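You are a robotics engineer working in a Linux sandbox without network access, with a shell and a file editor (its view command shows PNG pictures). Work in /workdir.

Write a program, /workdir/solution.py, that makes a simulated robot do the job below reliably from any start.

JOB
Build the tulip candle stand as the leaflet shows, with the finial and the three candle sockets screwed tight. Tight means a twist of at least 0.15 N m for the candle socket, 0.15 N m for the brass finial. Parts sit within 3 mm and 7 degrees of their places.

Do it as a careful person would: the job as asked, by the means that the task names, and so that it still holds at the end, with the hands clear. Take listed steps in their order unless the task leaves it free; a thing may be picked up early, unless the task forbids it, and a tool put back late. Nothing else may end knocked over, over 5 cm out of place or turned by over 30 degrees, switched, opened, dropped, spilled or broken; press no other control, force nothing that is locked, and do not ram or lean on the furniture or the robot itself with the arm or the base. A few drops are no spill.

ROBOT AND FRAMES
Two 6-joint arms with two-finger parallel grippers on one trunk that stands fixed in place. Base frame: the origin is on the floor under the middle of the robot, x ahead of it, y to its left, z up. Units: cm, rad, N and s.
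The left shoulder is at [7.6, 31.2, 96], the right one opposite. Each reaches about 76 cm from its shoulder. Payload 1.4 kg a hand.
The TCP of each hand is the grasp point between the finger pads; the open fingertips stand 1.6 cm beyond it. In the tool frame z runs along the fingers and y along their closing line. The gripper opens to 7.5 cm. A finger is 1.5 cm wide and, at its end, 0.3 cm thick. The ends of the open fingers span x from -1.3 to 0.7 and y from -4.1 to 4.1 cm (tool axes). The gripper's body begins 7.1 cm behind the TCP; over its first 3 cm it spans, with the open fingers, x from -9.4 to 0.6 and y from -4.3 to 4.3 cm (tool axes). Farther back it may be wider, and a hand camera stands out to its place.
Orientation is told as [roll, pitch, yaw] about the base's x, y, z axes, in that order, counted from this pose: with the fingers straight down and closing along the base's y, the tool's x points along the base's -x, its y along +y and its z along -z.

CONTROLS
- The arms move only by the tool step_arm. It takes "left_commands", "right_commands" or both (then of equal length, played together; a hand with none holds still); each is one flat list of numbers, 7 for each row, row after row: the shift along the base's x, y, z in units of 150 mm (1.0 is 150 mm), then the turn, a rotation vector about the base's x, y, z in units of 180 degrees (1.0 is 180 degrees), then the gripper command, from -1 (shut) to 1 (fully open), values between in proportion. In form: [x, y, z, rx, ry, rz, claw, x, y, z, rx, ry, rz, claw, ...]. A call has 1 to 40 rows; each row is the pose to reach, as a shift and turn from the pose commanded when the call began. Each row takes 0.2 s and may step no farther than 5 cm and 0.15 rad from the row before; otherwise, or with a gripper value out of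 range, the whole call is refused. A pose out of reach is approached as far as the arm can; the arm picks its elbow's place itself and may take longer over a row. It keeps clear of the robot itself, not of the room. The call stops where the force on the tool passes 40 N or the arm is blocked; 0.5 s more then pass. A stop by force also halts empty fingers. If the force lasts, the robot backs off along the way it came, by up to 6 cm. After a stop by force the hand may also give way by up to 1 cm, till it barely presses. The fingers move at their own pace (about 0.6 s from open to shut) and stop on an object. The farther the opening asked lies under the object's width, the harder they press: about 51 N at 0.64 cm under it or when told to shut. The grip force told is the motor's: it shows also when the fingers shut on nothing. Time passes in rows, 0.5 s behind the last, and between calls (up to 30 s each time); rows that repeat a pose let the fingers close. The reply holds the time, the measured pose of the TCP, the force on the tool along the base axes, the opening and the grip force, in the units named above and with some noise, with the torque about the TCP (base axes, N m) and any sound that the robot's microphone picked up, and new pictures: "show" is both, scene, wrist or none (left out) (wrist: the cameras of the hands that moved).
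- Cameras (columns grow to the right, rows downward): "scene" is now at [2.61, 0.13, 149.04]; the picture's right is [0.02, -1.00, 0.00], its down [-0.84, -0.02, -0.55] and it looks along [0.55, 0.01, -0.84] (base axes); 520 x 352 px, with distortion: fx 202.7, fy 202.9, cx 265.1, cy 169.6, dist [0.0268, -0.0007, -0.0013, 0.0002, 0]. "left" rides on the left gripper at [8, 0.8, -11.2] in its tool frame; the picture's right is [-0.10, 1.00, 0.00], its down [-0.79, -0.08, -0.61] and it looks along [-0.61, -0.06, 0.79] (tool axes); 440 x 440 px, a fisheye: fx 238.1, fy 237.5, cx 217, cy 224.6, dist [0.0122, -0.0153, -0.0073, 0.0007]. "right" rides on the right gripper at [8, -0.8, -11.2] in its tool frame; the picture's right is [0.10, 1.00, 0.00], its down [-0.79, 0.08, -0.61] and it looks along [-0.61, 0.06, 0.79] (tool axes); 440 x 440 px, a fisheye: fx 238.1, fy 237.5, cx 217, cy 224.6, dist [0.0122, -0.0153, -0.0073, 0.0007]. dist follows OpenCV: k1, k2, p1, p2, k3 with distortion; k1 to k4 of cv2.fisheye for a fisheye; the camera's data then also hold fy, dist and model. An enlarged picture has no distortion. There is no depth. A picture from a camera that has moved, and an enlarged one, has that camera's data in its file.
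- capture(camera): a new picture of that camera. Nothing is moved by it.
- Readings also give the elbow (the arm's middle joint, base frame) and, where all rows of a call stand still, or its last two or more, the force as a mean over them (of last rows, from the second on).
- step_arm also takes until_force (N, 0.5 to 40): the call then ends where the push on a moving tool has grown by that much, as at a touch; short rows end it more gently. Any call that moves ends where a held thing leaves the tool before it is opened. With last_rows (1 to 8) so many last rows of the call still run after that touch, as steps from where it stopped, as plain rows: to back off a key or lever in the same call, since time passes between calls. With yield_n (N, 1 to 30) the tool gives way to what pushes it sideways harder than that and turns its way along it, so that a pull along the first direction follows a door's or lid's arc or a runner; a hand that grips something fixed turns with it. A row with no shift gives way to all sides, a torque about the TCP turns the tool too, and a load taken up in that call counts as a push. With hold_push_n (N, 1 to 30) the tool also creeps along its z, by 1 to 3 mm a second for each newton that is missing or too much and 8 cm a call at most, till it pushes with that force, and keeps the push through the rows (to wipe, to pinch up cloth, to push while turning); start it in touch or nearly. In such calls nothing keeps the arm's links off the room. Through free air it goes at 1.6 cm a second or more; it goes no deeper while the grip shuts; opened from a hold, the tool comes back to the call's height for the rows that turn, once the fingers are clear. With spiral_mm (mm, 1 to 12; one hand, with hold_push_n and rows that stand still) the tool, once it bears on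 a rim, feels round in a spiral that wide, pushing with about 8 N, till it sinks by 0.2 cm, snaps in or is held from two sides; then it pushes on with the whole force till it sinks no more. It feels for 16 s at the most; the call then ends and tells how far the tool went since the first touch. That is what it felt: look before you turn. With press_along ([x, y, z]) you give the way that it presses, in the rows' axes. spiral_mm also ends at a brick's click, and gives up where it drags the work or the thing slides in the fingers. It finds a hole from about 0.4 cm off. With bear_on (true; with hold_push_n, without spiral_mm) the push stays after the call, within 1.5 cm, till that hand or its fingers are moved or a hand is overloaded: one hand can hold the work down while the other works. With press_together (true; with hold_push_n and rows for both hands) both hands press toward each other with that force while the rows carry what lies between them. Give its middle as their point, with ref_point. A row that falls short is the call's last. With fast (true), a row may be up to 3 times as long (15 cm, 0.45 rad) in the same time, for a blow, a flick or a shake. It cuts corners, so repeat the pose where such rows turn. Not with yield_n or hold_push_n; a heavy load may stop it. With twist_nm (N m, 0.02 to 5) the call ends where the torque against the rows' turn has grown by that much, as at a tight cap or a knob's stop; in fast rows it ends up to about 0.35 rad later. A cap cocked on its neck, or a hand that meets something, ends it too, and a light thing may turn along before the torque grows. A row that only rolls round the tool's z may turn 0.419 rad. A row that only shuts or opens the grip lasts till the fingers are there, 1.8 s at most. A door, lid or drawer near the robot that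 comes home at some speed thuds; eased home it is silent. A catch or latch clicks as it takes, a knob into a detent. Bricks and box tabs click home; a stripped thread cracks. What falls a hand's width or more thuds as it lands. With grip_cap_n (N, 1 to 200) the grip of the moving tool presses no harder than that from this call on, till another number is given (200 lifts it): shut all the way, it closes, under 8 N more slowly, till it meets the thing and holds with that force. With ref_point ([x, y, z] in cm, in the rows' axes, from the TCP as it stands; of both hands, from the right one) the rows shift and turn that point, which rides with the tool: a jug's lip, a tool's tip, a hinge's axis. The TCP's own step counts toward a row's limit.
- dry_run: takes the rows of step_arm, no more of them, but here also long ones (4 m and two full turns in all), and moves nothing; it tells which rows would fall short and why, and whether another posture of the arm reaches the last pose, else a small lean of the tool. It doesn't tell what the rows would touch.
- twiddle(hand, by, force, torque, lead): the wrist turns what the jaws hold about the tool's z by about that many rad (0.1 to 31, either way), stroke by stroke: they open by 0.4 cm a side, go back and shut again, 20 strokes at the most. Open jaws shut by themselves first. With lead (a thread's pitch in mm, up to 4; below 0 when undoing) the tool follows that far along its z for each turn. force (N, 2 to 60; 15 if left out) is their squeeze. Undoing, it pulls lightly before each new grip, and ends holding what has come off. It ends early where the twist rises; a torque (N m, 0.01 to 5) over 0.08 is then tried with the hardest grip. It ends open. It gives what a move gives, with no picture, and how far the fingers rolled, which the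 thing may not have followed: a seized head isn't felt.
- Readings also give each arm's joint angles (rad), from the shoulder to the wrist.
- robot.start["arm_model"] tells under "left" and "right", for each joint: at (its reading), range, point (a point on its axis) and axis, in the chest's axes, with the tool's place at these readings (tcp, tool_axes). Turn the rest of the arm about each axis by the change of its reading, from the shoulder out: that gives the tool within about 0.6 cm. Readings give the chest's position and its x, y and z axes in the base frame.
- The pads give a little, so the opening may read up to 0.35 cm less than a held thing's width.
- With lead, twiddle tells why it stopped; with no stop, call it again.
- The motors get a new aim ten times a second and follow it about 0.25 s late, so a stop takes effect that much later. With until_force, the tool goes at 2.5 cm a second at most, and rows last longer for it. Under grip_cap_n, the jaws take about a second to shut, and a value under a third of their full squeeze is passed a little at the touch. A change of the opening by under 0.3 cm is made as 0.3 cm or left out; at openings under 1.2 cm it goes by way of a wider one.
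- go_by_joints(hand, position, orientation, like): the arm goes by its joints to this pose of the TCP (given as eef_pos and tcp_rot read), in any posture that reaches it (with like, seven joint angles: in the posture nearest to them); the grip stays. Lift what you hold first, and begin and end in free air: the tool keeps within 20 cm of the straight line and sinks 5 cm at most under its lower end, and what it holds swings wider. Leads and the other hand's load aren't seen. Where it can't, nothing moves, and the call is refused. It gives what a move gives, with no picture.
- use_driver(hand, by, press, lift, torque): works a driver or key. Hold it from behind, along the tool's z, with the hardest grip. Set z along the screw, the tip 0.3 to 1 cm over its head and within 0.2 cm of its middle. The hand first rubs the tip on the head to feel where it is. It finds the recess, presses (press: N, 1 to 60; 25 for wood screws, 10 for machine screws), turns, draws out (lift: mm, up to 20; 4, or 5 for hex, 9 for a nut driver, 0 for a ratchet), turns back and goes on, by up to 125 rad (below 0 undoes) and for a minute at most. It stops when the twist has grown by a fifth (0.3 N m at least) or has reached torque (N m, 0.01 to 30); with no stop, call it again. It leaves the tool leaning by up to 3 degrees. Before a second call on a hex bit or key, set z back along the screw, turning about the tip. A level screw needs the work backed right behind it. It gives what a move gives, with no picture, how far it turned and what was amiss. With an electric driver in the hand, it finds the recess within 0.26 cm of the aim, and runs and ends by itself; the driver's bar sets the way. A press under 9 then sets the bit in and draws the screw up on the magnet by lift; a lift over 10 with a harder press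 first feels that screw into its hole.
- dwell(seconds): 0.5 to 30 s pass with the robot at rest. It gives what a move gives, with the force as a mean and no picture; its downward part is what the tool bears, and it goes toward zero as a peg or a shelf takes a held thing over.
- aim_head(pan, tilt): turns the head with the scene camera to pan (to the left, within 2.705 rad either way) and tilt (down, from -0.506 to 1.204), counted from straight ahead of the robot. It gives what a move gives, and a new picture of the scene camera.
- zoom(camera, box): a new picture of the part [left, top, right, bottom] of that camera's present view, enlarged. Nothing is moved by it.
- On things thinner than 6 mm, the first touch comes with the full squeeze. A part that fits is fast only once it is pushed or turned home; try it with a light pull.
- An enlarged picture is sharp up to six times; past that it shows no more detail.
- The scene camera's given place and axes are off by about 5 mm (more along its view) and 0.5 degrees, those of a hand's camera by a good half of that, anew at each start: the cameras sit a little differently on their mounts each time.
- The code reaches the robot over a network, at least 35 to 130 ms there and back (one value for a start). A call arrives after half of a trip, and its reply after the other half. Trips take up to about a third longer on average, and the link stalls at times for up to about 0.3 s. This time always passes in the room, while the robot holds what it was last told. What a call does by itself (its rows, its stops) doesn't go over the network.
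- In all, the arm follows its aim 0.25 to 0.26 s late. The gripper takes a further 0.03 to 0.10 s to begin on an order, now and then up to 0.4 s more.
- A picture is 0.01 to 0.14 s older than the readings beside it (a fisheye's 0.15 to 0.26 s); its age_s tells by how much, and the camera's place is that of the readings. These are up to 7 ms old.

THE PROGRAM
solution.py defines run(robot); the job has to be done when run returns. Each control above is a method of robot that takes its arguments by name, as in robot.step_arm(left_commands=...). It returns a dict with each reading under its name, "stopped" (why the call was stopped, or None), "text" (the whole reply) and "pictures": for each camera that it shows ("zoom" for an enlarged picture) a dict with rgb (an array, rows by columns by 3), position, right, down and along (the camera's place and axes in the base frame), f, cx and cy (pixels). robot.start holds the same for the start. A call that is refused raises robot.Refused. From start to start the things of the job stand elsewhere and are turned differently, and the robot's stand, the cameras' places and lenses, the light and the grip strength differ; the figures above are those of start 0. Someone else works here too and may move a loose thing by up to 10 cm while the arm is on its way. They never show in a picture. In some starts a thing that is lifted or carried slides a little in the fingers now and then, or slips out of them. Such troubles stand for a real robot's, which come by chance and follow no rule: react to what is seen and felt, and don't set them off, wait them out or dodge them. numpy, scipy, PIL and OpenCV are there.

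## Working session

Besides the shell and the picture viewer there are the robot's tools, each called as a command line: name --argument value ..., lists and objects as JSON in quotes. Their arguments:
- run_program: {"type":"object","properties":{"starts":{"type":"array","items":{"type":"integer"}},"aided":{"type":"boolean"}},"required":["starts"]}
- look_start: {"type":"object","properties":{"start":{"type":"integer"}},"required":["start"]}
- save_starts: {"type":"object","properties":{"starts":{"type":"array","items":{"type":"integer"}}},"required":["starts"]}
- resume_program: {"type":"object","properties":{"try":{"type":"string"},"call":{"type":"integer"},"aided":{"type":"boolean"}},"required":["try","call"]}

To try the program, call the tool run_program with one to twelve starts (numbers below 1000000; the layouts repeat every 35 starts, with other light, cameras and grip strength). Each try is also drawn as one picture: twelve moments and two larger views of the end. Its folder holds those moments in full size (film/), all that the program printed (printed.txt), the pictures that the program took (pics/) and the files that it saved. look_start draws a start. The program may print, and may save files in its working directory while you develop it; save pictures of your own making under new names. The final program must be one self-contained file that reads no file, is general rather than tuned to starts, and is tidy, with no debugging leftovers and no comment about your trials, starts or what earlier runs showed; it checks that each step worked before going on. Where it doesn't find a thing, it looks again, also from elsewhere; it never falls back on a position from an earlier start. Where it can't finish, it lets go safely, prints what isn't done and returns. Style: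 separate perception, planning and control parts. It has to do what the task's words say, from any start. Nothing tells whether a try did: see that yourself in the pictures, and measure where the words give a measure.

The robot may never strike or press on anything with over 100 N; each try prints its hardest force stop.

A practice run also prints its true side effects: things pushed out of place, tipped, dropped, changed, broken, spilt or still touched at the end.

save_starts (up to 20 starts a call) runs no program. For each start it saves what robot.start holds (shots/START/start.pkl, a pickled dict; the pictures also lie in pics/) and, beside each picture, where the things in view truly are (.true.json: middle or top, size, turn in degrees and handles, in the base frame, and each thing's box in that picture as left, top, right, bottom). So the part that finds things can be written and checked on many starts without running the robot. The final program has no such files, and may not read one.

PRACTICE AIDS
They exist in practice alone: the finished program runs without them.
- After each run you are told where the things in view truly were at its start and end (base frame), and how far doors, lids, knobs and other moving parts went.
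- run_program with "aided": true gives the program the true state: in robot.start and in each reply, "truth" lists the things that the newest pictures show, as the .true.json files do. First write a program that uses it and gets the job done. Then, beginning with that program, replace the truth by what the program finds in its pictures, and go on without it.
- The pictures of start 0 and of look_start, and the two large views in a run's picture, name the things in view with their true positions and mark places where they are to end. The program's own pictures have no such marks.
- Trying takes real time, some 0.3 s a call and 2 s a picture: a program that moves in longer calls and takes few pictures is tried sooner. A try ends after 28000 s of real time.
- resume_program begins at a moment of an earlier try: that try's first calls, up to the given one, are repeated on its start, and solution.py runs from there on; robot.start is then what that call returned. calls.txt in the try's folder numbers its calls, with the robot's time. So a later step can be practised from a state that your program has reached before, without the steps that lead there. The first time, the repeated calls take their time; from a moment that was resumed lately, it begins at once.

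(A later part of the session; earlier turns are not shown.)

```bash
cd /workdir && cat src/10_geom.py src/20_shape.py src/25_parts.py src/30_estimate.py
```

```text
import math
from contextlib import suppress
from functools import cached_property, lru_cache
from itertools import combinations, product

import cv2
import numpy as np
from scipy.linalg import block_diag
from scipy.optimize import linear_sum_assignment
from scipy.spatial import ConvexHull
from scipy.spatial.distance import cdist
from scipy.spatial.transform import Rotation


class Trouble(Exception):
    """A step did not go as it should."""


class NoWay(Trouble):
    """A move cannot be planned."""


class Stop(Trouble):
    """The robot ended a move early, for the reason given."""


# =====================================================================================
# Geometry (centimetres and radians; a pose is a 4 x 4 matrix)
# =====================================================================================

X, Y, Z = np.eye(3)
DEG = math.pi / 180
FINGERS_DOWN = np.diag([-1.0, 1.0, -1.0])


def unit(v):
    v = np.asarray(v, float)
    return v / np.maximum(np.linalg.norm(v, axis=-1, keepdims=True), 1e-12)


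def rot(vector):
    return cv2.Rodrigues(np.array(vector, float))[0]


def rotvec(matrix):
    return Rotation.from_matrix(matrix).as_rotvec()


def square_up(matrix):
    left, _, right = np.linalg.svd(matrix)
    return left @ right


def pose(position=(0, 0, 0), axes=None):
    out = np.eye(4)
    out[:3, 3] = position
    if axes is not None:
        out[:3, :3] = axes
    return out


def upright(position, yaw=0.0):
    return pose(position, rot(Z * yaw))


def inv(a):
    return pose(-a[:3, :3].T @ a[:3, 3], a[:3, :3].T)


def apply(a, points):
    return np.asarray(points, float) @ a[:3, :3].T + a[:3, 3]


def shifted(a, shift):
    return pose(a[:3, 3] + shift, a[:3, :3])


def nudged(a, twist):
    """The pose shifted by twist[:3] and turned about its own origin by twist[3:]."""
    return pose(a[:3, 3] + twist[:3], rot(twist[3:]) @ a[:3, :3])


def difference(a, b):
    """The twist that nudges b into a."""
    return np.r_[a[:3, 3] - b[:3, 3], rotvec(a[:3, :3] @ b[:3, :3].T)]


def between(a, b, share):
    return nudged(a, share * difference(b, a))


def lever(arm):
    """Carries a twist about one point over to a point that lies arm away from it."""
    out = np.eye(6)
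    out[:3, 3:] = [[0, arm[2], -arm[1]], [-arm[2], 0, arm[0]], [arm[1], -arm[0], 0]]
    return out


def both(axes):
    """Turns the two halves of a twist."""
    out = np.zeros((6, 6))
    out[:3, :3] = out[3:, 3:] = axes
    return out


def turned_about(a, point, angle):
    """The pose turned about the vertical through a point."""
    return upright(point, angle) @ pose(-np.asarray(point)) @ a


def turn_between(a, b):
    """The shortest rotation that takes direction a to direction b."""
    axis = np.cross(a, b)
    return rot(unit(axis) * math.atan2(np.linalg.norm(axis), np.dot(a, b)))


def heading(azimuth):
    return np.array([math.cos(azimuth), math.sin(azimuth), 0.0])


def azimuth_of(v):
    return math.atan2(v[1], v[0])


def wrap(angle, period=2 * math.pi):
    return (angle + period / 2) % period - period / 2


def ramp(values, low, high):
    return np.clip((values - low) / (high - low), 0, 1)


def box_gaps(beyond):
    """Distances from a box, from how far points lie beyond its faces along the last axis."""
    return np.linalg.norm(np.maximum(beyond, 0), axis=-1) + np.minimum(beyond.max(axis=-1), 0)


def lean_of(a):
    return math.acos(min(1.0, max(-1.0, a[2, 2])))


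def is_lying(a):
    return a[2, 2] < 0.7


def pointing(azimuth, tilt):
    """Tool axes with the closing line level and the fingers tilted from straight down toward an azimuth."""
    return rot(Z * azimuth) @ rot(-Y * tilt) @ FINGERS_DOWN


def attitude(tool):
    """The azimuth and the tilt in which a tool is pointing."""
    azimuth = azimuth_of(tool[:3, 1]) - math.pi / 2
    return azimuth, math.atan2(tool[:3, 2] @ heading(azimuth), -tool[2, 2])


def eased(count):
    t = np.arange(1, count + 1) / count
    return t * t * (3 - 2 * t)


def line(start, goal, stride=1.5, sweep=0.0):
    """Tool poses, one a row, along a straight way that begins and ends gently; a joint may turn by sweep on it."""
    twist = difference(goal, start)
    count = math.ceil(1.5 * max(np.linalg.norm(twist[:3]) / stride, max(np.linalg.norm(twist[3:]), sweep) / 0.08) + 0.5)
    return [nudged(start, share * twist) for share in eased(count)]


# =====================================================================================
# Perception: shapes, with the edges that they show and the sight lines that they block
# =====================================================================================

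class Shape:
    """A rigid body made of turned surfaces and convex blocks."""

    def __init__(self, spacing=0.15, error=0.03):
        self.spacing, self.error = spacing, error
        self.cones, self.blocks, self.creases, self.flanks = [], [], [], []
        self.reach = 0.0

    def lathe(self, profile, at=None, smooth=()):
        """A surface turned about z from (radius, height) points, with the material on their left.

        Corners listed in smooth show an edge only as an outline.
        """
        at = np.eye(4) if at is None else at
        profile = np.asarray(profile, float)
        self.reach = max(self.reach, np.linalg.norm(at[:3, 3]) + np.linalg.norm(profile, axis=1).max())
        step = unit(np.diff(profile, axis=0))
        normals = np.c_[step[:, 1], -step[:, 0]]
        for i, ((r0, z0), (r1, z1)) in enumerate(zip(profile[:-1], profile[1:])):
            self.cones.append(np.r_[at[:3, 3], at[:3, 2], r0, z0, r1, z1])
            if abs(z1 - z0) > 0.1 and normals[i, 0] > 0:
                count = max(1, round(math.hypot(r1 - r0, z1 - z0) / self.spacing))
                for t in (np.arange(count) + 0.5) / count:
                    self.flanks.append(np.r_[at[:3, 3], at[:3, 2], r0 + t * (r1 - r0), z0 + t * (z1 - z0), normals[i]])
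        for i in range(1, len(profile) - 1):
            radius, height = profile[i]
            if radius < 0.05:
                continue
            count = max(12, round(2 * math.pi * radius / self.spacing))
            angle = np.arange(count) * 2 * math.pi / count
            out = np.outer(np.cos(angle), at[:3, 0]) + np.outer(np.sin(angle), at[:3, 1])
            up = at[:3, 2]
            self.creases.append(np.c_[at[:3, 3] + radius * out + height * up, np.cross(up, out),
                                      normals[i - 1, 0] * out + normals[i - 1, 1] * up,
                                      normals[i, 0] * out + normals[i, 1] * up, np.full(count, i not in smooth)])
        return self

    def tube(self, path, radius):
        """A bent rod through the given points."""
        path = np.asarray(path, float)
        for a, b in zip(path[:-1], path[1:]):
            self.lathe([(radius, 0), (radius, np.linalg.norm(b - a))], pose(a, turn_between(Z, unit(b - a))))
        return self

    def block(self, corners, at=None, edges=True):
        """A convex block from its corners."""
        corners = np.asarray(corners, float) if at is None else apply(at, corners)
        self.reach = max(self.reach, np.linalg.norm(corners, axis=1).max())
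        planes = ConvexHull(corners).equations
        _, first = np.unique(np.round(planes, 4) + 0.0, axis=0, return_index=True)
        planes = planes[np.sort(first)]
        self.blocks.append(planes)
        if edges:
            on = np.abs(corners @ planes[:, :3].T + planes[:, 3]) < 1e-3
            for i in range(len(corners)):
                for j in range(i):
                    faces = np.flatnonzero(on[i] & on[j])
                    if len(faces) == 2:
                        self.edge(corners[i], corners[j], *planes[faces, :3])
        return self

    def box(self, x, y, z, at=None, edges=True):
        return self.block(list(product(x, y, z)), at, edges)

    def edge(self, a, b, normal_a, normal_b, crease=True):
        """A straight edge between two faces; unless it is a crease it shows only as an outline."""
        count = max(1, round(np.linalg.norm(b - a) / self.spacing))
        t = (np.arange(count) + 0.5) / count
        rest = np.r_[unit(b - a), normal_a, normal_b, crease]
        self.creases.append(np.c_[a + np.outer(t, b - a), np.tile(rest, (count, 1))])
        return self

    @cached_property
    def packed(self):
        """The cones, blocks, creases and flanks of the finished shape, as arrays."""
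        most = max([len(b) for b in self.blocks], default=1)
        blocks = np.array([np.vstack([b] + [b[:1]] * (most - len(b))) for b in self.blocks]).reshape(-1, most, 4)
        return np.array(self.cones).reshape(-1, 10), blocks, np.vstack(self.creases), np.array(self.flanks).reshape(-1, 10)

    def edges(self, eye):
        """Edge points as seen from eye: place, tangent, outward normal, is outline, can show."""
        _, _, creases, flanks = self.packed
        view = unit(eye - creases[:, :3])
        facing_a, facing_b = (np.sum(view * creases[:, k:k + 3], axis=1) for k in (6, 9))
        outline = facing_a * facing_b < 0
        shows = outline | ((creases[:, 12] > 0) & (facing_a > 0) & (facing_b > 0))
        parts = [(creases[:, :3], creases[:, 3:6], unit(creases[:, 6:9] + creases[:, 9:12]), outline, shows)]
        origin, axis = flanks[:, :3], flanks[:, 3:6]
        radius, height, n_out, n_up = (flanks[:, k, None] for k in range(6, 10))
        eye_up = np.sum((eye - origin) * axis, axis=1, keepdims=True)
        across = eye - origin - eye_up * axis
        distance = np.maximum(np.linalg.norm(across, axis=1, keepdims=True), 1e-9)
        cosine = (radius - n_up / n_out * (eye_up - height)) / distance
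        exists = np.abs(cosine[:, 0]) < 0.98
        cosine = np.clip(cosine, -1, 1)
        for side in (1, -1):
            out = (cosine * across + side * np.sqrt(1 - cosine ** 2) * np.cross(axis, across)) / distance
            parts.append((origin + radius * out + height * axis, n_out * axis - n_up * out,
                          n_out * out + n_up * axis, exists, exists))
        return [np.concatenate(column) for column in zip(*parts)]

    def hides(self, eye, points):
        """Which of the points this shape hides from eye."""
        cones, blocks, _, _ = self.packed
        rays = points - eye
        hidden = np.zeros(len(points), bool)
        nearest = eye + rays * np.clip(-rays @ eye / np.sum(rays * rays, axis=1), 0, 1)[:, None]
        if not np.any(np.linalg.norm(nearest, axis=1) < self.reach):
            return hidden
        with np.errstate(divide='ignore', invalid='ignore'):
            if len(cones):
                offset, axis = eye - cones[:, :3], cones[:, 3:6]
                r0, z0, r1, z1 = cones[:, 6:].T
                eye_up, ray_up = np.sum(offset * axis, axis=1), rays @ axis.T
                aa = np.sum(rays * rays, axis=1)[:, None] - ray_up ** 2
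                ab = rays @ offset.T - ray_up * eye_up
                bb = np.sum(offset * offset, axis=1) - eye_up ** 2
                flat = np.abs(z1 - z0) < 1e-3
                t = (z0 - eye_up) / ray_up
                square = aa * t * t + 2 * ab * t + bb
                hit = flat & (t > 0) & (t < 1) & ((square - r0 ** 2) * (square - r1 ** 2) < 0)
                slope = (r1 - r0) / np.where(flat, 1, z1 - z0)
                base = r0 + slope * (eye_up - z0)
                a, b, c = aa - (slope * ray_up) ** 2, ab - base * slope * ray_up, bb - base ** 2
                root = np.sqrt(b * b - a * c)
                for t in ((root - b) / a, (-root - b) / a):
                    height = eye_up + t * ray_up
                    hit |= ~flat & (t > 0) & (t < 1) & ((height - z0) * (height - z1) < 0)
                hidden |= hit.any(axis=1)
            if len(blocks):
                rate = np.einsum('bfk,nk->nbf', blocks[:, :, :3], rays)
                t = -(blocks[:, :, :3] @ eye + blocks[:, :, 3]) / rate
                enters = np.where(rate < 0, t, 0).max(axis=2)
                leaves = np.where(rate >= 0, t, 1).min(axis=2)
                hidden |= (enters < np.minimum(leaves, 1)).any(axis=1)
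        return hidden


# =====================================================================================
# What the parts look like, where they go and how they are held
# =====================================================================================

POCKET_RADIUS, PLATE_TOP, POCKET_TOP, POST_TOP, STUD_TOP = 1.8, 10.5, 12.5, 13.4, 15.8
CUP_REACH, CUP_TOP, CUP_STUD_TOP, PEG_TOP = 6.6, 3.6, 4.8, 3.06
FOOT_RADIUS, FOOT_HEEL = 6.8, 5.7
TRAY_FLOOR, RIM_TOP, RIM_WIDTH = 0.6, 1.7, 1.1
FULL_OPENING = 7.5
THIRD = 2 * math.pi / 3


def foot_shape():
    shape = Shape().lathe([
        (0, 0), (6.8, 0), (6.8, 2.0), (6.2, 2.6), (3.6, 2.6), (3.0, 3.2), (1.1, 4.2), (0.9, 4.95), (1.75, 6.42),
        (0.79, 8.42), (1.39, 9.39), (2.9, 10.18), (2.9, PLATE_TOP), (0.85, PLATE_TOP), (0.85, POST_TOP),
        (0.37, POST_TOP), (0.37, STUD_TOP - 0.08), (0.29, STUD_TOP), (0, STUD_TOP)])
    for k in range(3):
        at = upright((0, 0, 0), k * THIRD)
        shape.box((POCKET_RADIUS - 0.82, POCKET_RADIUS + 0.82), (-0.82, 0.82), (PLATE_TOP + 0.002, POCKET_TOP), at)
        shape.block([(x, y, z) for y in (-0.38, 0.38)
                     for x, z in ((2.3, 9.59), (2.3, 10.49), (6.98, 10.29), (6.98, 10.49))], at)
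        shape.box((5.94, 6.98), (-0.484, 0.484), (10.492, 10.88), at)
    return shape


def branch_shape():
    shape = Shape().box((-0.57, 0.56), (-0.57, 0.57), (2.07, PEG_TOP)).box((-0.45, 0.45), (-0.45, 0.45), (0, 2.068))
    shape.tube([(x, 0, z) for x, z in ((0.56, 2.57), (1.58, 2.57), (2.37, 2.21), (3.14, 1.27), (4.03, 0.8),
                                       (5.51, 0.8), (6.33, 1.25), (6.68, 2.16))], 0.385)
    return shape.lathe([(0, 2.39), (0.48, 2.39), (0.89, 2.6), (0.89, CUP_TOP), (0.27, CUP_TOP),
                        (0.27, CUP_STUD_TOP - 0.08), (0.19, CUP_STUD_TOP), (0, CUP_STUD_TOP)], pose((CUP_REACH, 0, 0)))


def candle_shape():
    return turned([(0, 0), (0.7, 0), (0.7, 5.59), (0.31, 6.2), (0, 6.2)], smooth=(2,))


def turned(profile, smooth=()):
    return Shape().lathe(profile, smooth=smooth)


def toppled(slope, height, spin=0.0):
    """The pose of a part that has tipped: its axis rises by a slope from a height, and it has spun about that axis."""
    return pose(height * Z, rot(Y * (90 - slope) * DEG) @ rot(Z * spin * DEG))


class Kind:
    """One kind of part.

    bulk lists upright cylinders (x, y, radius, bottom, top) that enclose it. It is gripped on a round side of
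    grip_radius that stands grip_at along its x, with the fingertips tip_height above its bottom. stored is its shape
    together with its holder. A search for it begins where its tint shows, taken as the point mark, and must score likeness;
    it stands in one of some yaws, or lies in one of the falls.
    """

    def __init__(self, name, shape, bulk, weight, grip_radius, tip_height, squeeze, likeness, grip_at=0.0,
                 count=3, tint='brass', mark=None, stored=None, yaws=(0.0,), falls=(), screws=False):
        self.name, self.shape, self.bulk, self.weight = name, shape, np.array(bulk, float), weight
        self.count, self.tint, self.stored, self.likeness = count, tint, stored or shape, likeness
        self.rests, self.round, self.screws = [upright((0, 0, 0), yaw) for yaw in yaws], len(yaws) == 1, screws
        self.falls = [upright((0, 0, 0), yaw) @ fall for fall in falls for yaw in np.arange(0, 360, 10) * DEG]
        self.grip_radius, self.tip_height, self.squeeze, self.grip_at = grip_radius, tip_height, squeeze, grip_at
        self.opening = min(2 * grip_radius + 1.6, FULL_OPENING)
        self.height = self.bulk[:, 4].max()
        gripped = np.linalg.norm(self.bulk[:, :2] - (grip_at, 0), axis=1) < 0.5
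        self.lift = max(3.5, self.bulk[gripped, 4].max() - tip_height + 0.6)
        back, front = np.min(self.bulk[:, 0] - self.bulk[:, 2]), np.max(self.bulk[:, 0] + self.bulk[:, 2])
        self.middle = np.array([(back + front) / 2, 0, self.height / 2])
        self.size = math.hypot(front - back, self.height) / 2
        self.mark = self.middle if mark is None else np.array(mark, float)
        self.grip_point = np.array([grip_at, 0, tip_height + 0.6])

    def cylinders(self, at):
        """Upright cylinders (x, y, z, radius, half the height) that stand for it at a pose."""
        x, y, radius, low, high = self.bulk.T
        if not is_lying(at):
            return np.c_[apply(at, np.c_[x, y, (low + high) / 2]), radius, (high - low) / 2 + radius * math.sin(lean_of(at))]
        inset = np.minimum(radius, high - low) / 2
        return np.vstack([np.c_[apply(at, np.c_[x, y, z]), radius, radius] for z in np.linspace(low + inset, high - inset, 5)])

    def __repr__(self):
        return self.name


FOOT = Kind('foot', foot_shape(),
            [(0, 0, 6.8, 0, 2.6), (0, 0, 2.9, 2.6, POCKET_TOP), (0, 0, 0.85, POCKET_TOP, POST_TOP),
             (0, 0, 0.4, POST_TOP, STUD_TOP)]
            + [(*(r * heading(k * THIRD))[:2], 0.7, 9.7, 10.9) for k in range(3) for r in (3.6, 5.0, 6.4)],
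            weight=17.0, grip_radius=0.48, tip_height=10.0, squeeze=200, likeness=0.28, grip_at=6.46,
            count=1, mark=(0, 0, PLATE_TOP), yaws=np.arange(0, 120, 6) * DEG)
BRANCH = Kind('branch', branch_shape(),
              [(0, 0, 0.8, 0, PEG_TOP), (1.6, 0, 0.7, 1.9, 3.0), (3.0, 0, 0.7, 0.8, 2.3), (4.4, 0, 0.7, 0.4, 1.2),
               (CUP_REACH, 0, 0.9, 0.6, CUP_TOP), (CUP_REACH, 0, 0.3, CUP_TOP, CUP_STUD_TOP)],
              weight=0.8, grip_radius=0.88, tip_height=2.3, squeeze=200, likeness=0.33, grip_at=CUP_REACH,
              mark=(3.3, 0, 1.2), stored=branch_shape().box((-1.0, 1.0), (-1.0, 1.0), (0, 1.8), edges=False),
              yaws=np.arange(0, 360, 10) * DEG,
              falls=[toppled(slope, 0.45, spin) for slope in (3.3, 65) for spin in (92.5, -92.5)])
DISC = Kind('locking disc', turned([(0.42, 0.01), (0.42, 0), (2.59, 0), (2.59, 0.9), (0.42, 1.1), (0.42, 0.01)]),
            [(0, 0, 2.6, 0, 1.1)], weight=0.8, grip_radius=2.59, tip_height=0.15, squeeze=25, likeness=0.6, count=1,
            falls=[toppled(65, 1.1)])
FINIAL = Kind('finial', turned([(0, 0), (1.33, 0), (1.33, 1.8), (0.5, 2.41), (0.78, 3.09), (0.13, 4.3), (0, 4.3)]),
              [(0, 0, 1.35, 0, 2.1), (0, 0, 0.8, 2.1, 4.3)], weight=0.5, grip_radius=1.33, tip_height=0.35, squeeze=32,
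              likeness=0.45, count=1, mark=(0, 0, 1.2), falls=[toppled(0, 1.33)], screws=True)
PAN = Kind('wax pan', turned([(0.36, 0.01), (0.36, 0), (2.78, 0), (2.78, 0.96), (2.66, 0.96), (2.66, 0.2), (0.36, 0.2),
                              (0.36, 0.01)]),
           [(0, 0, 2.8, 0, 1.0)], weight=0.3, grip_radius=2.78, tip_height=0.15, squeeze=20, likeness=0.45,
           falls=[toppled(63, 1.25)])
SOCKET = Kind('candle socket', turned([(0, 0), (1.435, 0), (1.435, 2.4), (1.28, 2.7), (0.9, 2.7), (0.75, 2.52), (0.75, 1.2),
                                       (0, 1.2)], smooth=(2, 5)),
              [(0, 0, 1.45, 0, 2.7)], weight=0.5, grip_radius=1.435, tip_height=1.25, squeeze=32, likeness=0.6,
              falls=[toppled(0, 1.435)], screws=True)
CANDLE = Kind('candle', candle_shape(), [(0, 0, 0.7, 0, 6.7)], weight=0.1, grip_radius=0.7, tip_height=2.8, squeeze=12,
              likeness=0.38, tint='wax', stored=candle_shape().lathe([(0, 0), (1.385, 0), (1.385, 1.4), (0.7, 1.4)]),
              falls=[toppled(0, 0.7)])
GLASS = Kind('glass', turned([(1.7, 0.01), (1.7, 0), (1.88, 0), (1.88, 1.68), (1.88, 2.19), (2.76, 4.34), (2.52, 5.66),
                              (2.3, 7.18), (2.82, 9.04), (2.61, 9.04), (2.1, 7.18), (1.7, 0.01)], smooth=(4, 5, 6, 7, 10)),
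             [(0, 0, 1.9, 0, 2.5), (0, 0, 2.85, 2.5, 9.05)], weight=0.5, grip_radius=2.8, tip_height=3.6, squeeze=15,
             likeness=0.3, tint='ruby', falls=[toppled(0.7, 2.7), toppled(11.5, 1.84)])
LOOK_ALIKES = (FOOT,), (GLASS,), (BRANCH,), (PAN, DISC), (SOCKET, FINIAL), (CANDLE,)

# The leaflet's steps: the kind, the kind that carries it, its poses on that, and how far above them it begins to enter.
LEAFLET = [
    (BRANCH, FOOT, [upright(POCKET_RADIUS * heading(k * THIRD) + PLATE_TOP * Z, k * THIRD) for k in range(3)], 2.0),
    (DISC, FOOT, [pose((0, 0, 13.6))], 2.2),
    (FINIAL, FOOT, [pose((0, 0, 14.7))], 1.1),
    (PAN, BRANCH, [pose((CUP_REACH, 0, CUP_TOP))], 1.2),
    (SOCKET, BRANCH, [pose((CUP_REACH, 0, CUP_TOP + 0.22))], 0.98),
    (CANDLE, BRANCH, [pose((CUP_REACH, 0, CUP_TOP + 1.48))], 1.45),
    (GLASS, BRANCH, [pose((CUP_REACH, 0, CUP_TOP + 0.22))], 7.9)]

FINGER_TIP = np.array([0.69, 0.0, 1.45])
FINGER_SECTIONS = np.array([
    [(0.69, 0.0, 1.45), (-0.43, 0.0, 1.44), (-0.43, 0.28, 1.44), (0.69, 0.28, 1.45)],
    [(0.68, 0.02, -0.4), (-2.03, 0.02, -0.4), (-2.03, 0.69, -0.4), (0.68, 0.49, -0.4)],
    [(0.62, 0.11, -3.7), (-4.4, 0.11, -3.7), (-4.4, 0.93, -3.7), (0.62, 1.82, -3.7)],
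    [(0.6, 0.2, -7.1), (-9.4, 0.2, -7.1), (-9.4, 1.5, -7.1), (0.6, 2.6, -7.1)]])


def gripper_shape(opening):
    """The two fingers, of which the outlines near the tips are known well, and the body behind them."""
    shape = Shape(0.15, 0.1)
    for side in (1, -1):
        sections = (FINGER_SECTIONS + (0, opening / 2, 0)) * (1, side, 1)
        for i, (near, far) in enumerate(zip(sections[:-1], sections[1:])):
            shape.block(np.vstack([near, far]), edges=False)
            normals = unit(np.cross(np.roll(far, -1, 0) - near, far - np.roll(near, -1, 0)))
            normals *= np.sign(np.sum(normals * (near - near.mean(axis=0)), axis=1, keepdims=True))
            for j in range(4 if i < 2 else 0):
                shape.edge(near[j], far[j], normals[j - 1], normals[j], crease=False)
                if i == 0:
                    shape.edge(near[j], near[(j + 1) % 4], normals[j], Z, crease=False)
    return shape.box((-9.4, 0.6), (-4.6, 4.6), (-10.1, -6.2), edges=False).box((-7.4, -1.4), (-3, 3), (-20, -10.1), edges=False)

# =====================================================================================
# Perception: one joint estimate of where the cameras, the hands and the parts are
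# =====================================================================================

def spread(shift, lean, height=None, yaw=None):
    """Standard deviations of a pose, from centimetres and degrees."""
    return np.array([shift, shift, shift if height is None else height,
                     lean * DEG, lean * DEG, (lean if yaw is None else yaw) * DEG])


class Estimate:
    """A Gaussian over all the small corrections that the frames need."""

    def __init__(self):
        self.mean, self.cov = np.zeros(0), np.zeros((0, 0))

    def add(self, deviations):
        block = slice(len(self.mean), len(self.mean) + len(deviations))
        self.mean = np.r_[self.mean, np.zeros(len(deviations))]
        self.cov = block_diag(self.cov, np.diag(np.square(deviations)))
        return block

    def restart(self, block, deviations, rows=None, value=0):
        """Gives a block a value: as a new unknown, or as one that follows from the others by rows."""
        change = np.eye(len(self.mean))
        change[block] = 0 if rows is None else rows
        self.cov = change @ self.cov @ change.T
        self.mean = self.mean.copy()
        self.mean[block] = value
        self.loosen(block, deviations)

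    def loosen(self, block, deviations):
        self.cov = self.cov.copy()
        self.cov[block, block] += np.diag(np.square(deviations))

    def save(self):
        return self.mean, self.cov

    def restore(self, saved):
        self.mean, self.cov = saved

    def correct(self, errors, rows, prior=None):
        """One Gauss-Newton step that brings weighted errors, with their slopes, to terms with a prior."""
        mean, cov = prior or self.save()
        information = rows.T @ rows
        pull = information @ (self.mean - mean) - rows.T @ errors
        cov = np.linalg.solve(np.eye(len(mean)) + cov @ information, cov)
        self.cov = (cov + cov.T) / 2
        self.mean = mean + self.cov @ pull


class Anchor:
    """A pose that is taken as given."""

    def __init__(self, estimate, at=None, shape=None):
        self.estimate, self.shape = estimate, shape
        self.at = np.eye(4) if at is None else at

    def slope(self):
        return np.zeros((6, len(self.estimate.mean)))


class Frame:
    """An uncertain pose relative to a parent; with a shape it is a body."""

    def __init__(self, parent, nominal, deviations, shape=None):
        self.estimate, self.parent, self.nominal, self.shape = parent.estimate, parent, nominal, shape
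        self.block = self.estimate.add(deviations)

    @property
    def local(self):
        return nudged(self.nominal, self.estimate.mean[self.block])

    @property
    def at(self):
        return self.parent.at @ self.local

    def slope(self):
        """How the frame's twist, in the base's axes, depends on the estimate."""
        above = self.parent.at
        rows = lever(above[:3, :3] @ self.local[:3, 3]) @ self.parent.slope()
        rows[:, self.block] += both(above[:3, :3])
        return rows

    def seen_from(self, other):
        """The pose in another frame, and its slope in that frame's axes."""
        here, there = self.at, other.at
        return inv(there) @ here, both(there[:3, :3].T) @ (self.slope() - lever(here[:3, 3] - there[:3, 3]) @ other.slope())

    def doubt(self, other):
        """Standard deviations of the pose in another frame."""
        rows = self.seen_from(other)[1]
        return np.sqrt(np.maximum(np.sum(rows @ self.estimate.cov * rows, axis=1), 0))

    def put(self, parent, nominal, deviations):
        """Forgets where the frame was."""
        self.parent, self.nominal = parent, nominal
        self.estimate.restart(self.block, deviations)

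    def attach(self, parent, deviations, keep=np.eye(6)):
        """Lets the frame ride on another parent from where it is now; keep maps the doubt that it takes along."""
        nominal, rows = self.seen_from(parent)
        self.parent, self.nominal = parent, nominal
        self.estimate.restart(self.block, deviations, keep @ rows)

    def loosen(self, deviations):
        self.estimate.loosen(self.block, deviations)
```

```bash
cd /workdir && cat src/50_plan.py
```

```text
# =====================================================================================
# Planning: grasps, viewpoints and ways through free air
# =====================================================================================

AZIMUTHS = np.arange(-180, 180, 10) * DEG
TILTS = np.array([30, 35, 25, 40, 20, 45, 15, 10, 5, 0, -5]) * DEG
LOOSE_TOP = TRAY_FLOOR + GLASS.height

# Balls (along the link, across it, radius) that stand for the upper arm, the forearm and the wrist.
LINK_BALLS = ([(along, 0, 4.7) for along in np.linspace(4, 26, 6)],
              [(4, -4.5, 5.8), (10, -3, 4.2), (15, -3, 4.4), (20, -2, 4.3), (25, -0.3, 5.3)],
              [(2.8, 0.6, 4.4), (9.9, -2.7, 3.6), (5.9, 3.2, 3.6)])
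# How far forward, sideways and up the plate that carries the arms and the head's post reach.
TRUNK = np.array([(16.0, 42.5, 86.2), (1.0, 4.0, 150.0)])


def grasp(kind, at, azimuth, tilt):
    """The tool's pose that grips a part at a pose; azimuth and tilt are counted as if the part were set upright."""
    axes = turn_between(Z, at[:3, 2]) @ pointing(azimuth, tilt)
    ahead = np.cross(axes[:, 1], at[:3, 2])
    tip = apply(at, (kind.grip_at, 0, kind.tip_height + 1.1 * max(0.0, -math.sin(tilt))))
    return pose(tip - (0.56 * math.cos(tilt) - 0.4 * math.sin(tilt)) * ahead - axes @ FINGER_TIP, axes)


def holds(at, to_mount):
    """The tilts, the best first, and for each the azimuths, with which a part may be gripped to mount or else to move it."""
    if not is_lying(at):
        return [(tilt, AZIMUTHS) for tilt in TILTS]
    along = azimuth_of(at[:3, 2])
    if to_mount:
        return [(tilt * DEG, [along]) for tilt in (72, 80, 65, 90)]
    return [((lean + 90 * side) * DEG, [along + math.pi * (side < 0)]) for lean in (10, 0, 20, 30, -15) for side in (1, -1)]


def holding_at(part, seat, height, azimuth):
    """The tool's pose that holds its part a height above a seat."""
    there = seat.at @ pose(height * Z)
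    if part.kind.round:
        there = there @ upright((0, 0, 0), azimuth - attitude(there @ inv(part.local))[0])
    return there @ inv(part.local)


@lru_cache(maxsize=64)
def hand_balls(opening):
    """Balls (x, y, z, radius) in the tool's axes that stand for the fingers, the gripper and the camera."""
    balls = []
    for side in (1, -1):
        sections = (FINGER_SECTIONS + (0, opening / 2, 0)) * (1, side, 1)
        for near, far in zip(sections[:-1], sections[1:]):
            for share in (0, 0.33, 0.67):
                corners = near + share * (far - near)
                balls += [(*point, 0.05) for point in (*corners, (corners[0] + corners[1]) / 2, (corners[2] + corners[3]) / 2)]
    balls += [(x, y, -9, 2.2) for x in (-7.6, -4.4, -1.2) for y in (-4, 0, 4)]
    balls += [(-9, y, -7.5, 0.7) for y in np.linspace(-4.2, 4.2, 7)]
    balls += [(-4.4, 0, z, 3.4) for z in (-13, -17)]
    balls += [(8.5, 0, -12, 2.3), (5, 0, -12.5, 1.3), (2, 0, -12.5, 1.3)]
    return np.array(balls)


def part_balls(kind):
    """Balls in the part's axes that stand for its underside and flanks."""
    return np.array([(x + radius * math.cos(a), y + radius * math.sin(a), z, 0.05) for x, y, radius, low, high in kind.bulk
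                     for a in np.arange(8) * math.pi / 4 for z in (low, high)])


def placed(balls, at):
    return np.c_[apply(at, balls[:, :3]), balls[:, 3]]


def apart(balls, others):
    """The gap between two sets of balls."""
    return float(np.min(cdist(balls[:, :3], others[:, :3]) - balls[:, 3:] - others[:, 3]))


class Posture:
    """Balls that stand for an arm at some joint readings: as the robot reckons them, and where they truly are."""

    def __init__(self, arm, joints, opening):
        tool, slope, points = arm.chain.forward(joints)
        links = []
        for start, end, balls in zip(points[1:], points[2:], map(np.array, LINK_BALLS)):
            along = unit(end - start)
            links.append(np.c_[start + balls[:, :2] @ (along, np.cross(slope[3:, 1], along)), balls[:, 2]])
        self.hand = placed(hand_balls(round(opening, 1)), tool)
        self.inner = np.vstack([[(*(arm.chain.base + height * Z), 5.2) for height in (-3, 1, 5)], links[0]])
        self.outer = np.vstack([*links[1:], self.hand])
        self.whole = np.vstack([self.inner, self.outer])
        self.at = arm.tool_at(joints)
        self.balls = placed(self.outer, self.at @ inv(tool))

    def freedom(self, others):
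        """How far the arm is from where the robot would halt it: at its trunk, at itself or at postures of the other arm."""
        points = np.c_[self.outer[:, 0], np.abs(self.outer[:, 1]), self.outer[:, 2]]
        trunk = np.min(box_gaps(points[:, None] - TRUNK) - self.outer[:, 3:])
        return min([trunk - 0.5, apart(self.hand, self.inner) - 0.5] + [apart(self.whole, o.whole) - 1.3 for o in others])


class Obstacles:
    """Things as upright cylinders, a floor, and the trays' rims."""

    def __init__(self, cylinders, layout, level, floor):
        self.cylinders = np.vstack(cylinders + [(0, 0, -1e3, 0, 0)])
        self.layout, self.level, self.floor = layout, level, floor

    def clearance(self, balls):
        beyond = np.stack([cdist(balls[:, :2], self.cylinders[:, :2]), np.abs(balls[:, 2:3] - self.cylinders[:, 2])], axis=2)
        things = box_gaps(beyond - self.cylinders[:, 3:]).min(axis=1)
        height = balls[:, 2] - self.level
        rims = box_gaps(np.c_[np.abs(self.layout.on_tray(balls)) - RIM_WIDTH / 2 + 0.2, height - RIM_TOP])
        return float(np.min(np.min([things, rims, height - self.floor], axis=0) - balls[:, 3]))


class Planner:
    """Chooses poses and ways from what the eyes know; it shuns tool poses in which there has been trouble."""

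    def __init__(self, eyes, arms):
        self.eyes, self.arms, self.setbacks = eyes, arms, []
        self.resting = {arm: Posture(arm, arm.chain.inverse(self.rest_pose(arm)), FULL_OPENING) for arm in arms}

    def other(self, arm):
        return self.arms[1] if arm is self.arms[0] else self.arms[0]

    def obstacles(self, without=(), floor=-np.inf):
        """All that is on the table but the parts named."""
        eyes = self.eyes
        cylinders = [part.kind.cylinders(part.at) for part in eyes.parts if part not in without]
        cylinders += [(*(holder + 0.9 * Z), 1.45, 0.9) for holder in eyes.holders]
        return Obstacles(cylinders, eyes.layout, eyes.level, floor)

    def around(self, seat, part):
        """What a hand that holds a part on a seat may run into; what lies right under the part is always cleared."""
        under = [other for other in self.eyes.stand if other.seat and np.linalg.norm((other.seat.at - seat.at)[:2, 3]) < 0.5]
        return self.obstacles([part, *under])

    @staticmethod
    def rest_pose(arm):
        return pose((22, 42 * arm.sign, 99), pointing(0.3 * arm.sign, 25 * DEG))

    @staticmethod
    def posture(arm, joints=None):
        return Posture(arm, arm.joints if joints is None else joints, max(arm.opening, arm.width))

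    def viewpoint(self, arm, point, turn=0.0, tilt=15 * DEG, back=11.0):
        """A pose, above all the parts, from which an arm's camera overlooks a point."""
        azimuth, room = self.bearing(arm, point) + turn, self.obstacles()
        for extra in sorted(range(-10, 25, 2), key=abs):
            at = pose(np.r_[point[:2], self.summit() + 5.5] - (back + extra) * heading(azimuth), pointing(azimuth, tilt))
            if self.ease(arm, [at], FULL_OPENING, room) > 0.25:
                return at
        raise NoWay('the %s arm has no viewpoint' % arm.side)

    def summit(self):
        """How high the stand reaches."""
        return max([self.eyes.level + STUD_TOP] + [part.at[2, 3] + part.kind.height for part in self.eyes.stand])

    def overhead(self, arm, tool, kind):
        """The tool's pose that grips a kind of part, lifted till it would clear any loose part or as far as there is room."""
        room, clear, height = self.obstacles(), self.eyes.level + LOOSE_TOP + 2.5 - tool[2, 3], kind.lift
        while height < clear and self.ease(arm, [shifted(tool, (height + 1) * Z)], kind.opening, room) > 0.05:
            height += 1
        return shifted(tool, height * Z)

    def hover(self, seat):
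        """The height above a seat at which a part is clear of the stand, wherever that may have been pushed."""
        return max(seat.entry + 1.8, self.summit() + 0.8 - seat.at[2, 3])

    def way_up(self, arm, height):
        """A track that lifts the tool by a height; where that is out of reach, it also draws back and tilts."""
        start, others = arm.at, [self.posture(self.other(arm))]
        back, least = -heading(attitude(start)[0]), min(0.0, self.posture(arm).freedom(others))
        for lift, slant in product((height, 0.7 * height, 0.4 * height), (0, 0.3, -0.2, 0.6, 1.0)):
            with suppress(NoWay):
                goal = nudged(start, np.r_[lift * (Z + slant * back), -0.25 * slant * start[:3, 1]])
                track = arm.track(line(start, goal, 0.8))
                if self.posture(arm, track[-1]).freedom(others) >= least:
                    return track
        return [arm.joints]

    def route(self, arm, goal):
        """A track of joint readings from where the arm is up, across and down to a goal.

        If it can, it crosses higher than any loose part reaches, as one may have been moved.
        """
        start, end = arm.at, arm.solve(goal)
        if arm.chain.room(end) < 0.03:
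            raise NoWay('the %s arm does not reach' % arm.side)
        room, others = self.obstacles([arm.held], floor=1.5), [self.posture(self.other(arm))]
        load = placed(part_balls(arm.held.kind), arm.held.local) if arm.held else np.zeros((0, 4))

        def gap_at(joints, across=True):
            posture = self.posture(arm, joints)
            balls = np.vstack([posture.balls, placed(load, posture.at)])
            above = max(0.9, balls[:, 2].min() - self.eyes.level - LOOSE_TOP + 1.8) if across else np.inf
            return min(room.clearance(balls), above, 0.6 + 2 * posture.freedom(others))

        def leg(at, joints, height, back):
            """The pose and the readings at the top of the way up from an end, and how narrow that way gets."""
            via = self.raised(arm, at, height, back)
            top, there = arm.solve(via, joints), gap_at(joints, False)
            if arm.chain.room(top) < 0.05:
                return via, top, -np.inf
            gaps = [gap_at(joints + share * (top - joints), False) for share in (0.25, 0.5, 0.75)]
            return via, top, min([gap for gap in gaps if gap < min(there, 2.0) - 0.3], default=np.inf)

        best = -np.inf, None
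        for back, rise in product((0, 5, -6, 10, 15), (0, 2, 4, 6, 8, 10, 12, 15, 18, 21, 24, 27)):
            height = min(start[2, 3], goal[2, 3]) + rise
            vias, tops, gaps = zip(leg(start, arm.joints, height, back), leg(goal, end, height, back))
            if min(gaps) > best[0] + 0.2:
                gap = min(*gaps, *map(gap_at, np.linspace(*tops, 14)))
                best = (gap, vias, *tops) if gap > best[0] + 0.2 else best
            if best[0] >= 2.3:
                break
        if best[0] < 0.6:
            raise NoWay('the %s arm has no free way' % arm.side)
        _, vias, first, last = best
        track = []
        if np.abs(difference(vias[0], start)).max() > 0.1:
            track += arm.track(line(start, vias[0], 2.5, np.abs(first - arm.joints).max()))
        way = np.linalg.norm(vias[1][:3, 3] - vias[0][:3, 3])
        count = math.ceil(1.5 * max(way / 3.5, np.abs(last - first).max() / 0.12) + 0.5)
        track += [first + share * (last - first) for share in eased(count)]
        if np.abs(difference(vias[1], goal)).max() > 0.1:
            track += [arm.solve(at, last) for at in line(vias[1], goal, 2.0, np.abs(end - last).max())]
        return track

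    @staticmethod
    def raised(arm, at, height, back):
        """The pose lifted to a height and, where that is far up, drawn back toward the arm's base."""
        lift = max(0.0, height - at[2, 3])
        return shifted(at, lift * Z - back * unit((at[:3, 3] - arm.chain.base) * (1, 1, 0)))

    @staticmethod
    def bearing(arm, point):
        return azimuth_of(point - arm.chain.base)

    def ease(self, arm, poses, opening, room, lift=0.0):
        """How comfortable some tool poses are, up to a lift above them: 1 at best, under 0 when out of reach or of room."""
        joints, worst, others = None, 1.0, [self.resting[self.other(arm)]]
        for at, height in product(poses, np.linspace(0, lift, 1 + math.ceil(lift / 2.5))):
            joints = arm.solve(shifted(at, height * Z), joints)
            worst = min(worst, (arm.chain.room(joints) - 0.08) / 0.3)
            if worst < 0:
                return worst
            posture = Posture(arm, joints, opening)
            worst = min(worst, room.clearance(posture.balls) - 0.1, posture.freedom(others))
        return worst

    def way_to_watch(self, arm, point, work):
        """A track, or None, to where an idle arm's camera sees a point, across the view of the other arm at some work."""
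        worker, room, options = self.other(arm), self.obstacles(floor=2.0), []
        others = [self.posture(worker), self.posture(worker, worker.solve(work, worker.joints))]
        sight = azimuth_of(point - worker.camera.at[:3, 3])
        for turn in np.arange(-60, 61, 15) * DEG:
            azimuth = self.bearing(arm, point) + turn
            for distance, rise, tilt in ((24, 4, 45), (24, 8, 40), (28, 4, 45), (28, 10, 40), (32, 12, 40)):
                axes = pointing(azimuth, tilt * DEG)
                eye = point - distance * heading(azimuth) + rise * Z
                at = pose(eye - axes @ arm.camera.nominal[:3, 3], axes)
                joints = arm.solve(at)
                if arm.chain.room(joints) > 0.15:
                    posture = Posture(arm, joints, FULL_OPENING)
                    gap = min(room.clearance(posture.balls), 1.2 + posture.freedom(others))
                    cost = 0.08 * distance + 0.05 * rise + 0.2 * abs(turn) - 3 * abs(math.sin(azimuth - sight))
                    if gap > 2.0:
                        options.append((min(gap, 3.5) - cost - self.dread(at), at))
        for _, at in sorted(options, key=lambda option: -option[0])[:16]:
            with suppress(NoWay):
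                return self.route(arm, at)
        return None

    def dread(self, tool):
        """How much a tool pose is like those in which there has been trouble."""
        unlike = [difference(tool, other) * (0.25, 0.25, 0.08, 3, 3, 3) for other in self.setbacks]
        return 0.4 * sum(math.exp(-twist @ twist) for twist in unlike)

    def comfort(self, arm, tools, lift, opening, room, lead=0.0):
        """For each tool pose, how well an arm manages it and a lift from it; it likes to point a lead past its bearing."""
        scores = []
        for tool in tools:
            turn = wrap(attitude(tool)[0] - self.bearing(arm, tool[:3, 3]))
            ease = self.ease(arm, [tool], opening, room, lift) if abs(turn) < 1.75 else -1
            scores.append(ease - 0.2 * (turn - lead) ** 2 - self.dread(tool) if ease > 0 else -np.inf)
        return np.array(scores)

    def choose_hold(self, arm, part, at, seat):
        """A score, and the tilt and the azimuth with which an arm best takes a part from a pose, to a seat if there is one."""
        kind, room, best = part.kind, self.obstacles([part], floor=TRAY_FLOOR - 0.7), (-np.inf, None, None)
        for rank, (tilt, azimuths) in enumerate(holds(at, bool(seat))):
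            if best[0] > 1.95 - 0.1 * rank:
                break
            tools = [grasp(kind, at, azimuth, tilt) for azimuth in azimuths]
            scores = self.comfort(arm, tools, kind.lift, kind.opening, room) - 0.1 * rank
            if seat and np.isfinite(scores).any():
                tools = [grasp(kind, seat.at, a, tilt) for a in AZIMUTHS] if kind.round else seat.at @ inv(at) @ tools
                there = self.comfort(arm, tools, max(self.hover(seat), kind.lift), kind.opening, self.around(seat, part))
                scores += there.max() if kind.round else there
            if scores.max() > best[0]:
                best = scores.max(), tilt, azimuths[np.argmax(scores)]
        return best

    def choose_fetch(self, parts, seat=None):
        """The arm, the part, the tilt and the azimuth with which to take up one of some parts, or None; near ones go first."""
        pairs = sorted(((arm, part) for arm in self.arms for part in parts),
                       key=lambda pair: np.linalg.norm((pair[1].middle - pair[0].chain.base)[:2]))
        best = -np.inf, None
        for arm, part in pairs:
            score, tilt, azimuth = self.choose_hold(arm, part, part.at, seat)
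            if score > best[0]:
                best = score, (arm, part, tilt, azimuth)
            if best[0] > 0.9:
                break
        return best[1]

    def choose_azimuth(self, arm, seat):
        """The azimuth from which an arm best sets the part that it holds on a seat."""
        part = arm.held
        azimuths = AZIMUTHS if part.kind.round else AZIMUTHS[:1]
        tools = [holding_at(part, seat, 0, azimuth) for azimuth in azimuths]
        scores = self.comfort(arm, tools, self.hover(seat), part.kind.opening, self.around(seat, part), 0.7 * part.kind.screws)
        if part.kind.round and not np.isfinite(scores).any():
            raise Trouble('the %s cannot be set down as it is held' % part.kind)
        return azimuths[np.argmax(scores)]

    def choose_seat(self, seats):
        """The seat to fill next: the farthest, so that no hand has to reach over what is mounted."""
        arm = min(self.arms, key=lambda arm: min([np.linalg.norm(part.middle - arm.chain.base) for part in self.eyes.loose
                                                  if part.kind is seats[0].kind], default=0))
        return max(seats, key=lambda seat: np.linalg.norm(apply(seat.at, seat.kind.grip_point) - arm.chain.base))

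    def choose_spot(self, arm, seat=None):
        """A tool pose that puts the held part on a free place of a tray, from where it can be taken to a seat if one is given.

        The part is to rest as it did before; where that is out of reach, it is let go just above the tray as it hangs.
        """
        part, layout, floor = arm.held, self.eyes.layout, self.eyes.level + TRAY_FLOOR
        room, balls = self.obstacles([part], floor=TRAY_FLOOR - 0.7), placed(part_balls(part.kind), part.local)
        others = self.obstacles([part])
        resting = (part.rest if is_lying(part.rest) else np.eye(4)) @ inv(part.local)
        resting = rot(-Z * attitude(resting)[0]) @ resting[:3, :3]
        spots = np.array([(*(tray + (x, y)), floor) for tray in layout.trays for x in range(-12, 13, 2) for y in range(-10, 11, 2)])
        options = []
        for spot in spots[layout.on_tray(spots) > part.kind.size + 2]:
            for turn in np.array([0, 45, -45, 80, -80]) * DEG:
                for rank, axes in enumerate([resting, pointing(0, 15 * DEG)][:1 if seat else 2]):
                    axes = rot(Z * (self.bearing(arm, spot) + turn)) @ axes
                    hull = balls[:, :3] @ axes.T
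                    tool = pose(spot - np.r_[hull.mean(axis=0)[:2], hull[:, 2].min()], axes)
                    cost = 0.02 * np.linalg.norm((spot - arm.chain.base)[:2]) + 0.2 * abs(turn) + 4 * rank
                    options.append((cost - min(others.clearance(placed(balls, tool)), 3), tool))
        for _, tool in sorted(options, key=lambda option: option[0]):
            if self.ease(arm, [tool], part.kind.opening, room, part.kind.lift) > 0.05 and (
                    not seat or any(self.choose_hold(hand, part, tool @ part.local, seat)[0] > 0.3 for hand in self.arms)):
                return tool
        raise Trouble('there is no good place for the %s' % part.kind)

    def site_cost(self, centres, yaws):
        """How awkward the cups are to reach, and how far they hang over the trays, when the foot stands at these places."""
        turns = yaws[:, None] + np.arange(3) * THIRD
        cups = centres[:, None] + (POCKET_RADIUS + CUP_REACH) * np.stack([np.cos(turns), np.sin(turns)], axis=2)
        cost = np.maximum(self.eyes.layout.on_tray(cups).max(axis=1) + 4.5, 0) ** 2
        for arm, easy in zip(self.arms, (48, 42)):
            reach = np.linalg.norm(cups - arm.chain.base[:2], axis=2)
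            cost = cost + np.maximum(reach.max(axis=1) - easy, 0) ** 2 + np.maximum(29 - reach.min(axis=1), 0) ** 2
        return cost

    def choose_tow(self):
        """The arm, and the foot's poses on the way, that bring it to a better place; None if it is good enough.

        Lifted a little by the end of a bracket, the foot swivels on its far edge and slides along that bracket.
        """
        foot, room_at = self.eyes.foot, self.eyes.layout.room
        centre, yaw = foot.at[:2, 3], azimuth_of(foot.at[:3, 0])
        now = self.site_cost(centre[None], np.array([yaw]))[0]
        margin = min(FOOT_RADIUS + 1.0, room_at(centre[None])[0] - 0.2)
        grid = np.meshgrid(yaw + np.arange(3) * THIRD, np.arange(-70, 71, 7) * DEG, np.arange(0, 24), np.arange(-49, 50, 7) * DEG)
        start, first, distance, second = (axis.ravel() for axis in grid)

        def place(index, shares):
            along = lambda angle: np.stack([np.cos(angle), np.sin(angle)], axis=-1)
            angle = start[index] + shares[0] * first[index]
            heel = centre - FOOT_HEEL * along(start[index]) + shares[1] * distance[index, None] * along(angle)
            angle = angle + shares[2] * second[index]
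            return heel + FOOT_HEEL * along(angle), angle

        stages = [np.clip(t - np.arange(3), 0, 1) for t in np.linspace(0, 3, 19)]
        cost = self.site_cost(*place(slice(None), (1, 1, 1))) + 4 * (first ** 2 + second ** 2) + 0.1 * distance
        for shares in stages:
            cost[room_at(place(slice(None), shares)[0]) < margin] = np.inf
        cost[np.cos(start) > 0.3] = np.inf
        level = foot.at[2, 3]
        room = self.obstacles([foot])
        for index in np.argsort(cost)[:400]:
            if cost[index] > 0.7 * now - 8:
                break
            poses = [upright((*xy, level), angle) for xy, angle in (place(index, shares) for shares in stages)]
            for arm in sorted(self.arms, key=lambda arm: -heading(start[index]) @ unit(arm.chain.base - foot.at[:3, 3])):
                for tilt in (35 * DEG, 45 * DEG, 55 * DEG):
                    tools = [grasp(FOOT, at, azimuth_of(at[:3, 0]) + math.pi, tilt) for at in poses]
                    if self.ease(arm, [shifted(tools[0], 4 * Z), *tools[::3], shifted(tools[-1], 4 * Z)], FOOT.opening, room) > 0.3:
                        return arm, tilt, poses
        return None

    def free_to_turn(self, arm, kind, tools, room):
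        return [self.ease(arm, [tool], kind.opening, room, 1.2) > 0.1 for tool in tools]

    def first_stroke(self, arm, seat):
        """How far an arm can turn the part that it holds on a seat clockwise."""
        angles = np.arange(1, 19) * 10 * DEG
        tools = [turned_about(arm.at, seat.at[:3, 3], -angle) for angle in angles]
        return angles[max(0, [*self.free_to_turn(arm, seat.kind, tools, self.around(seat, arm.held)), False].index(False) - 1)]

    def choose_stroke(self, arm, seat):
        """A score, the tilt, the first azimuth and the angle of the best strokes by which an arm can screw a part in."""
        kind, room, best = seat.kind, self.around(seat, seat.part), (-np.inf, None, None, None)
        turns = self.bearing(arm, seat.at[:3, 3]) + np.arange(90, -91, -10) * DEG
        for tilt in np.arange(5, 41, 5) * DEG:
            if best[0] > math.pi - tilt:
                break
            first = 0
            for last, free in enumerate(self.free_to_turn(arm, kind, [grasp(kind, seat.at, a, tilt) for a in turns], room)):
                first = first if free else last + 1
                if last > first + 2 and turns[first] - turns[last] - tilt > best[0]:
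                    best = turns[first] - turns[last] - tilt, tilt, turns[first], turns[first] - turns[last]
        return best
```

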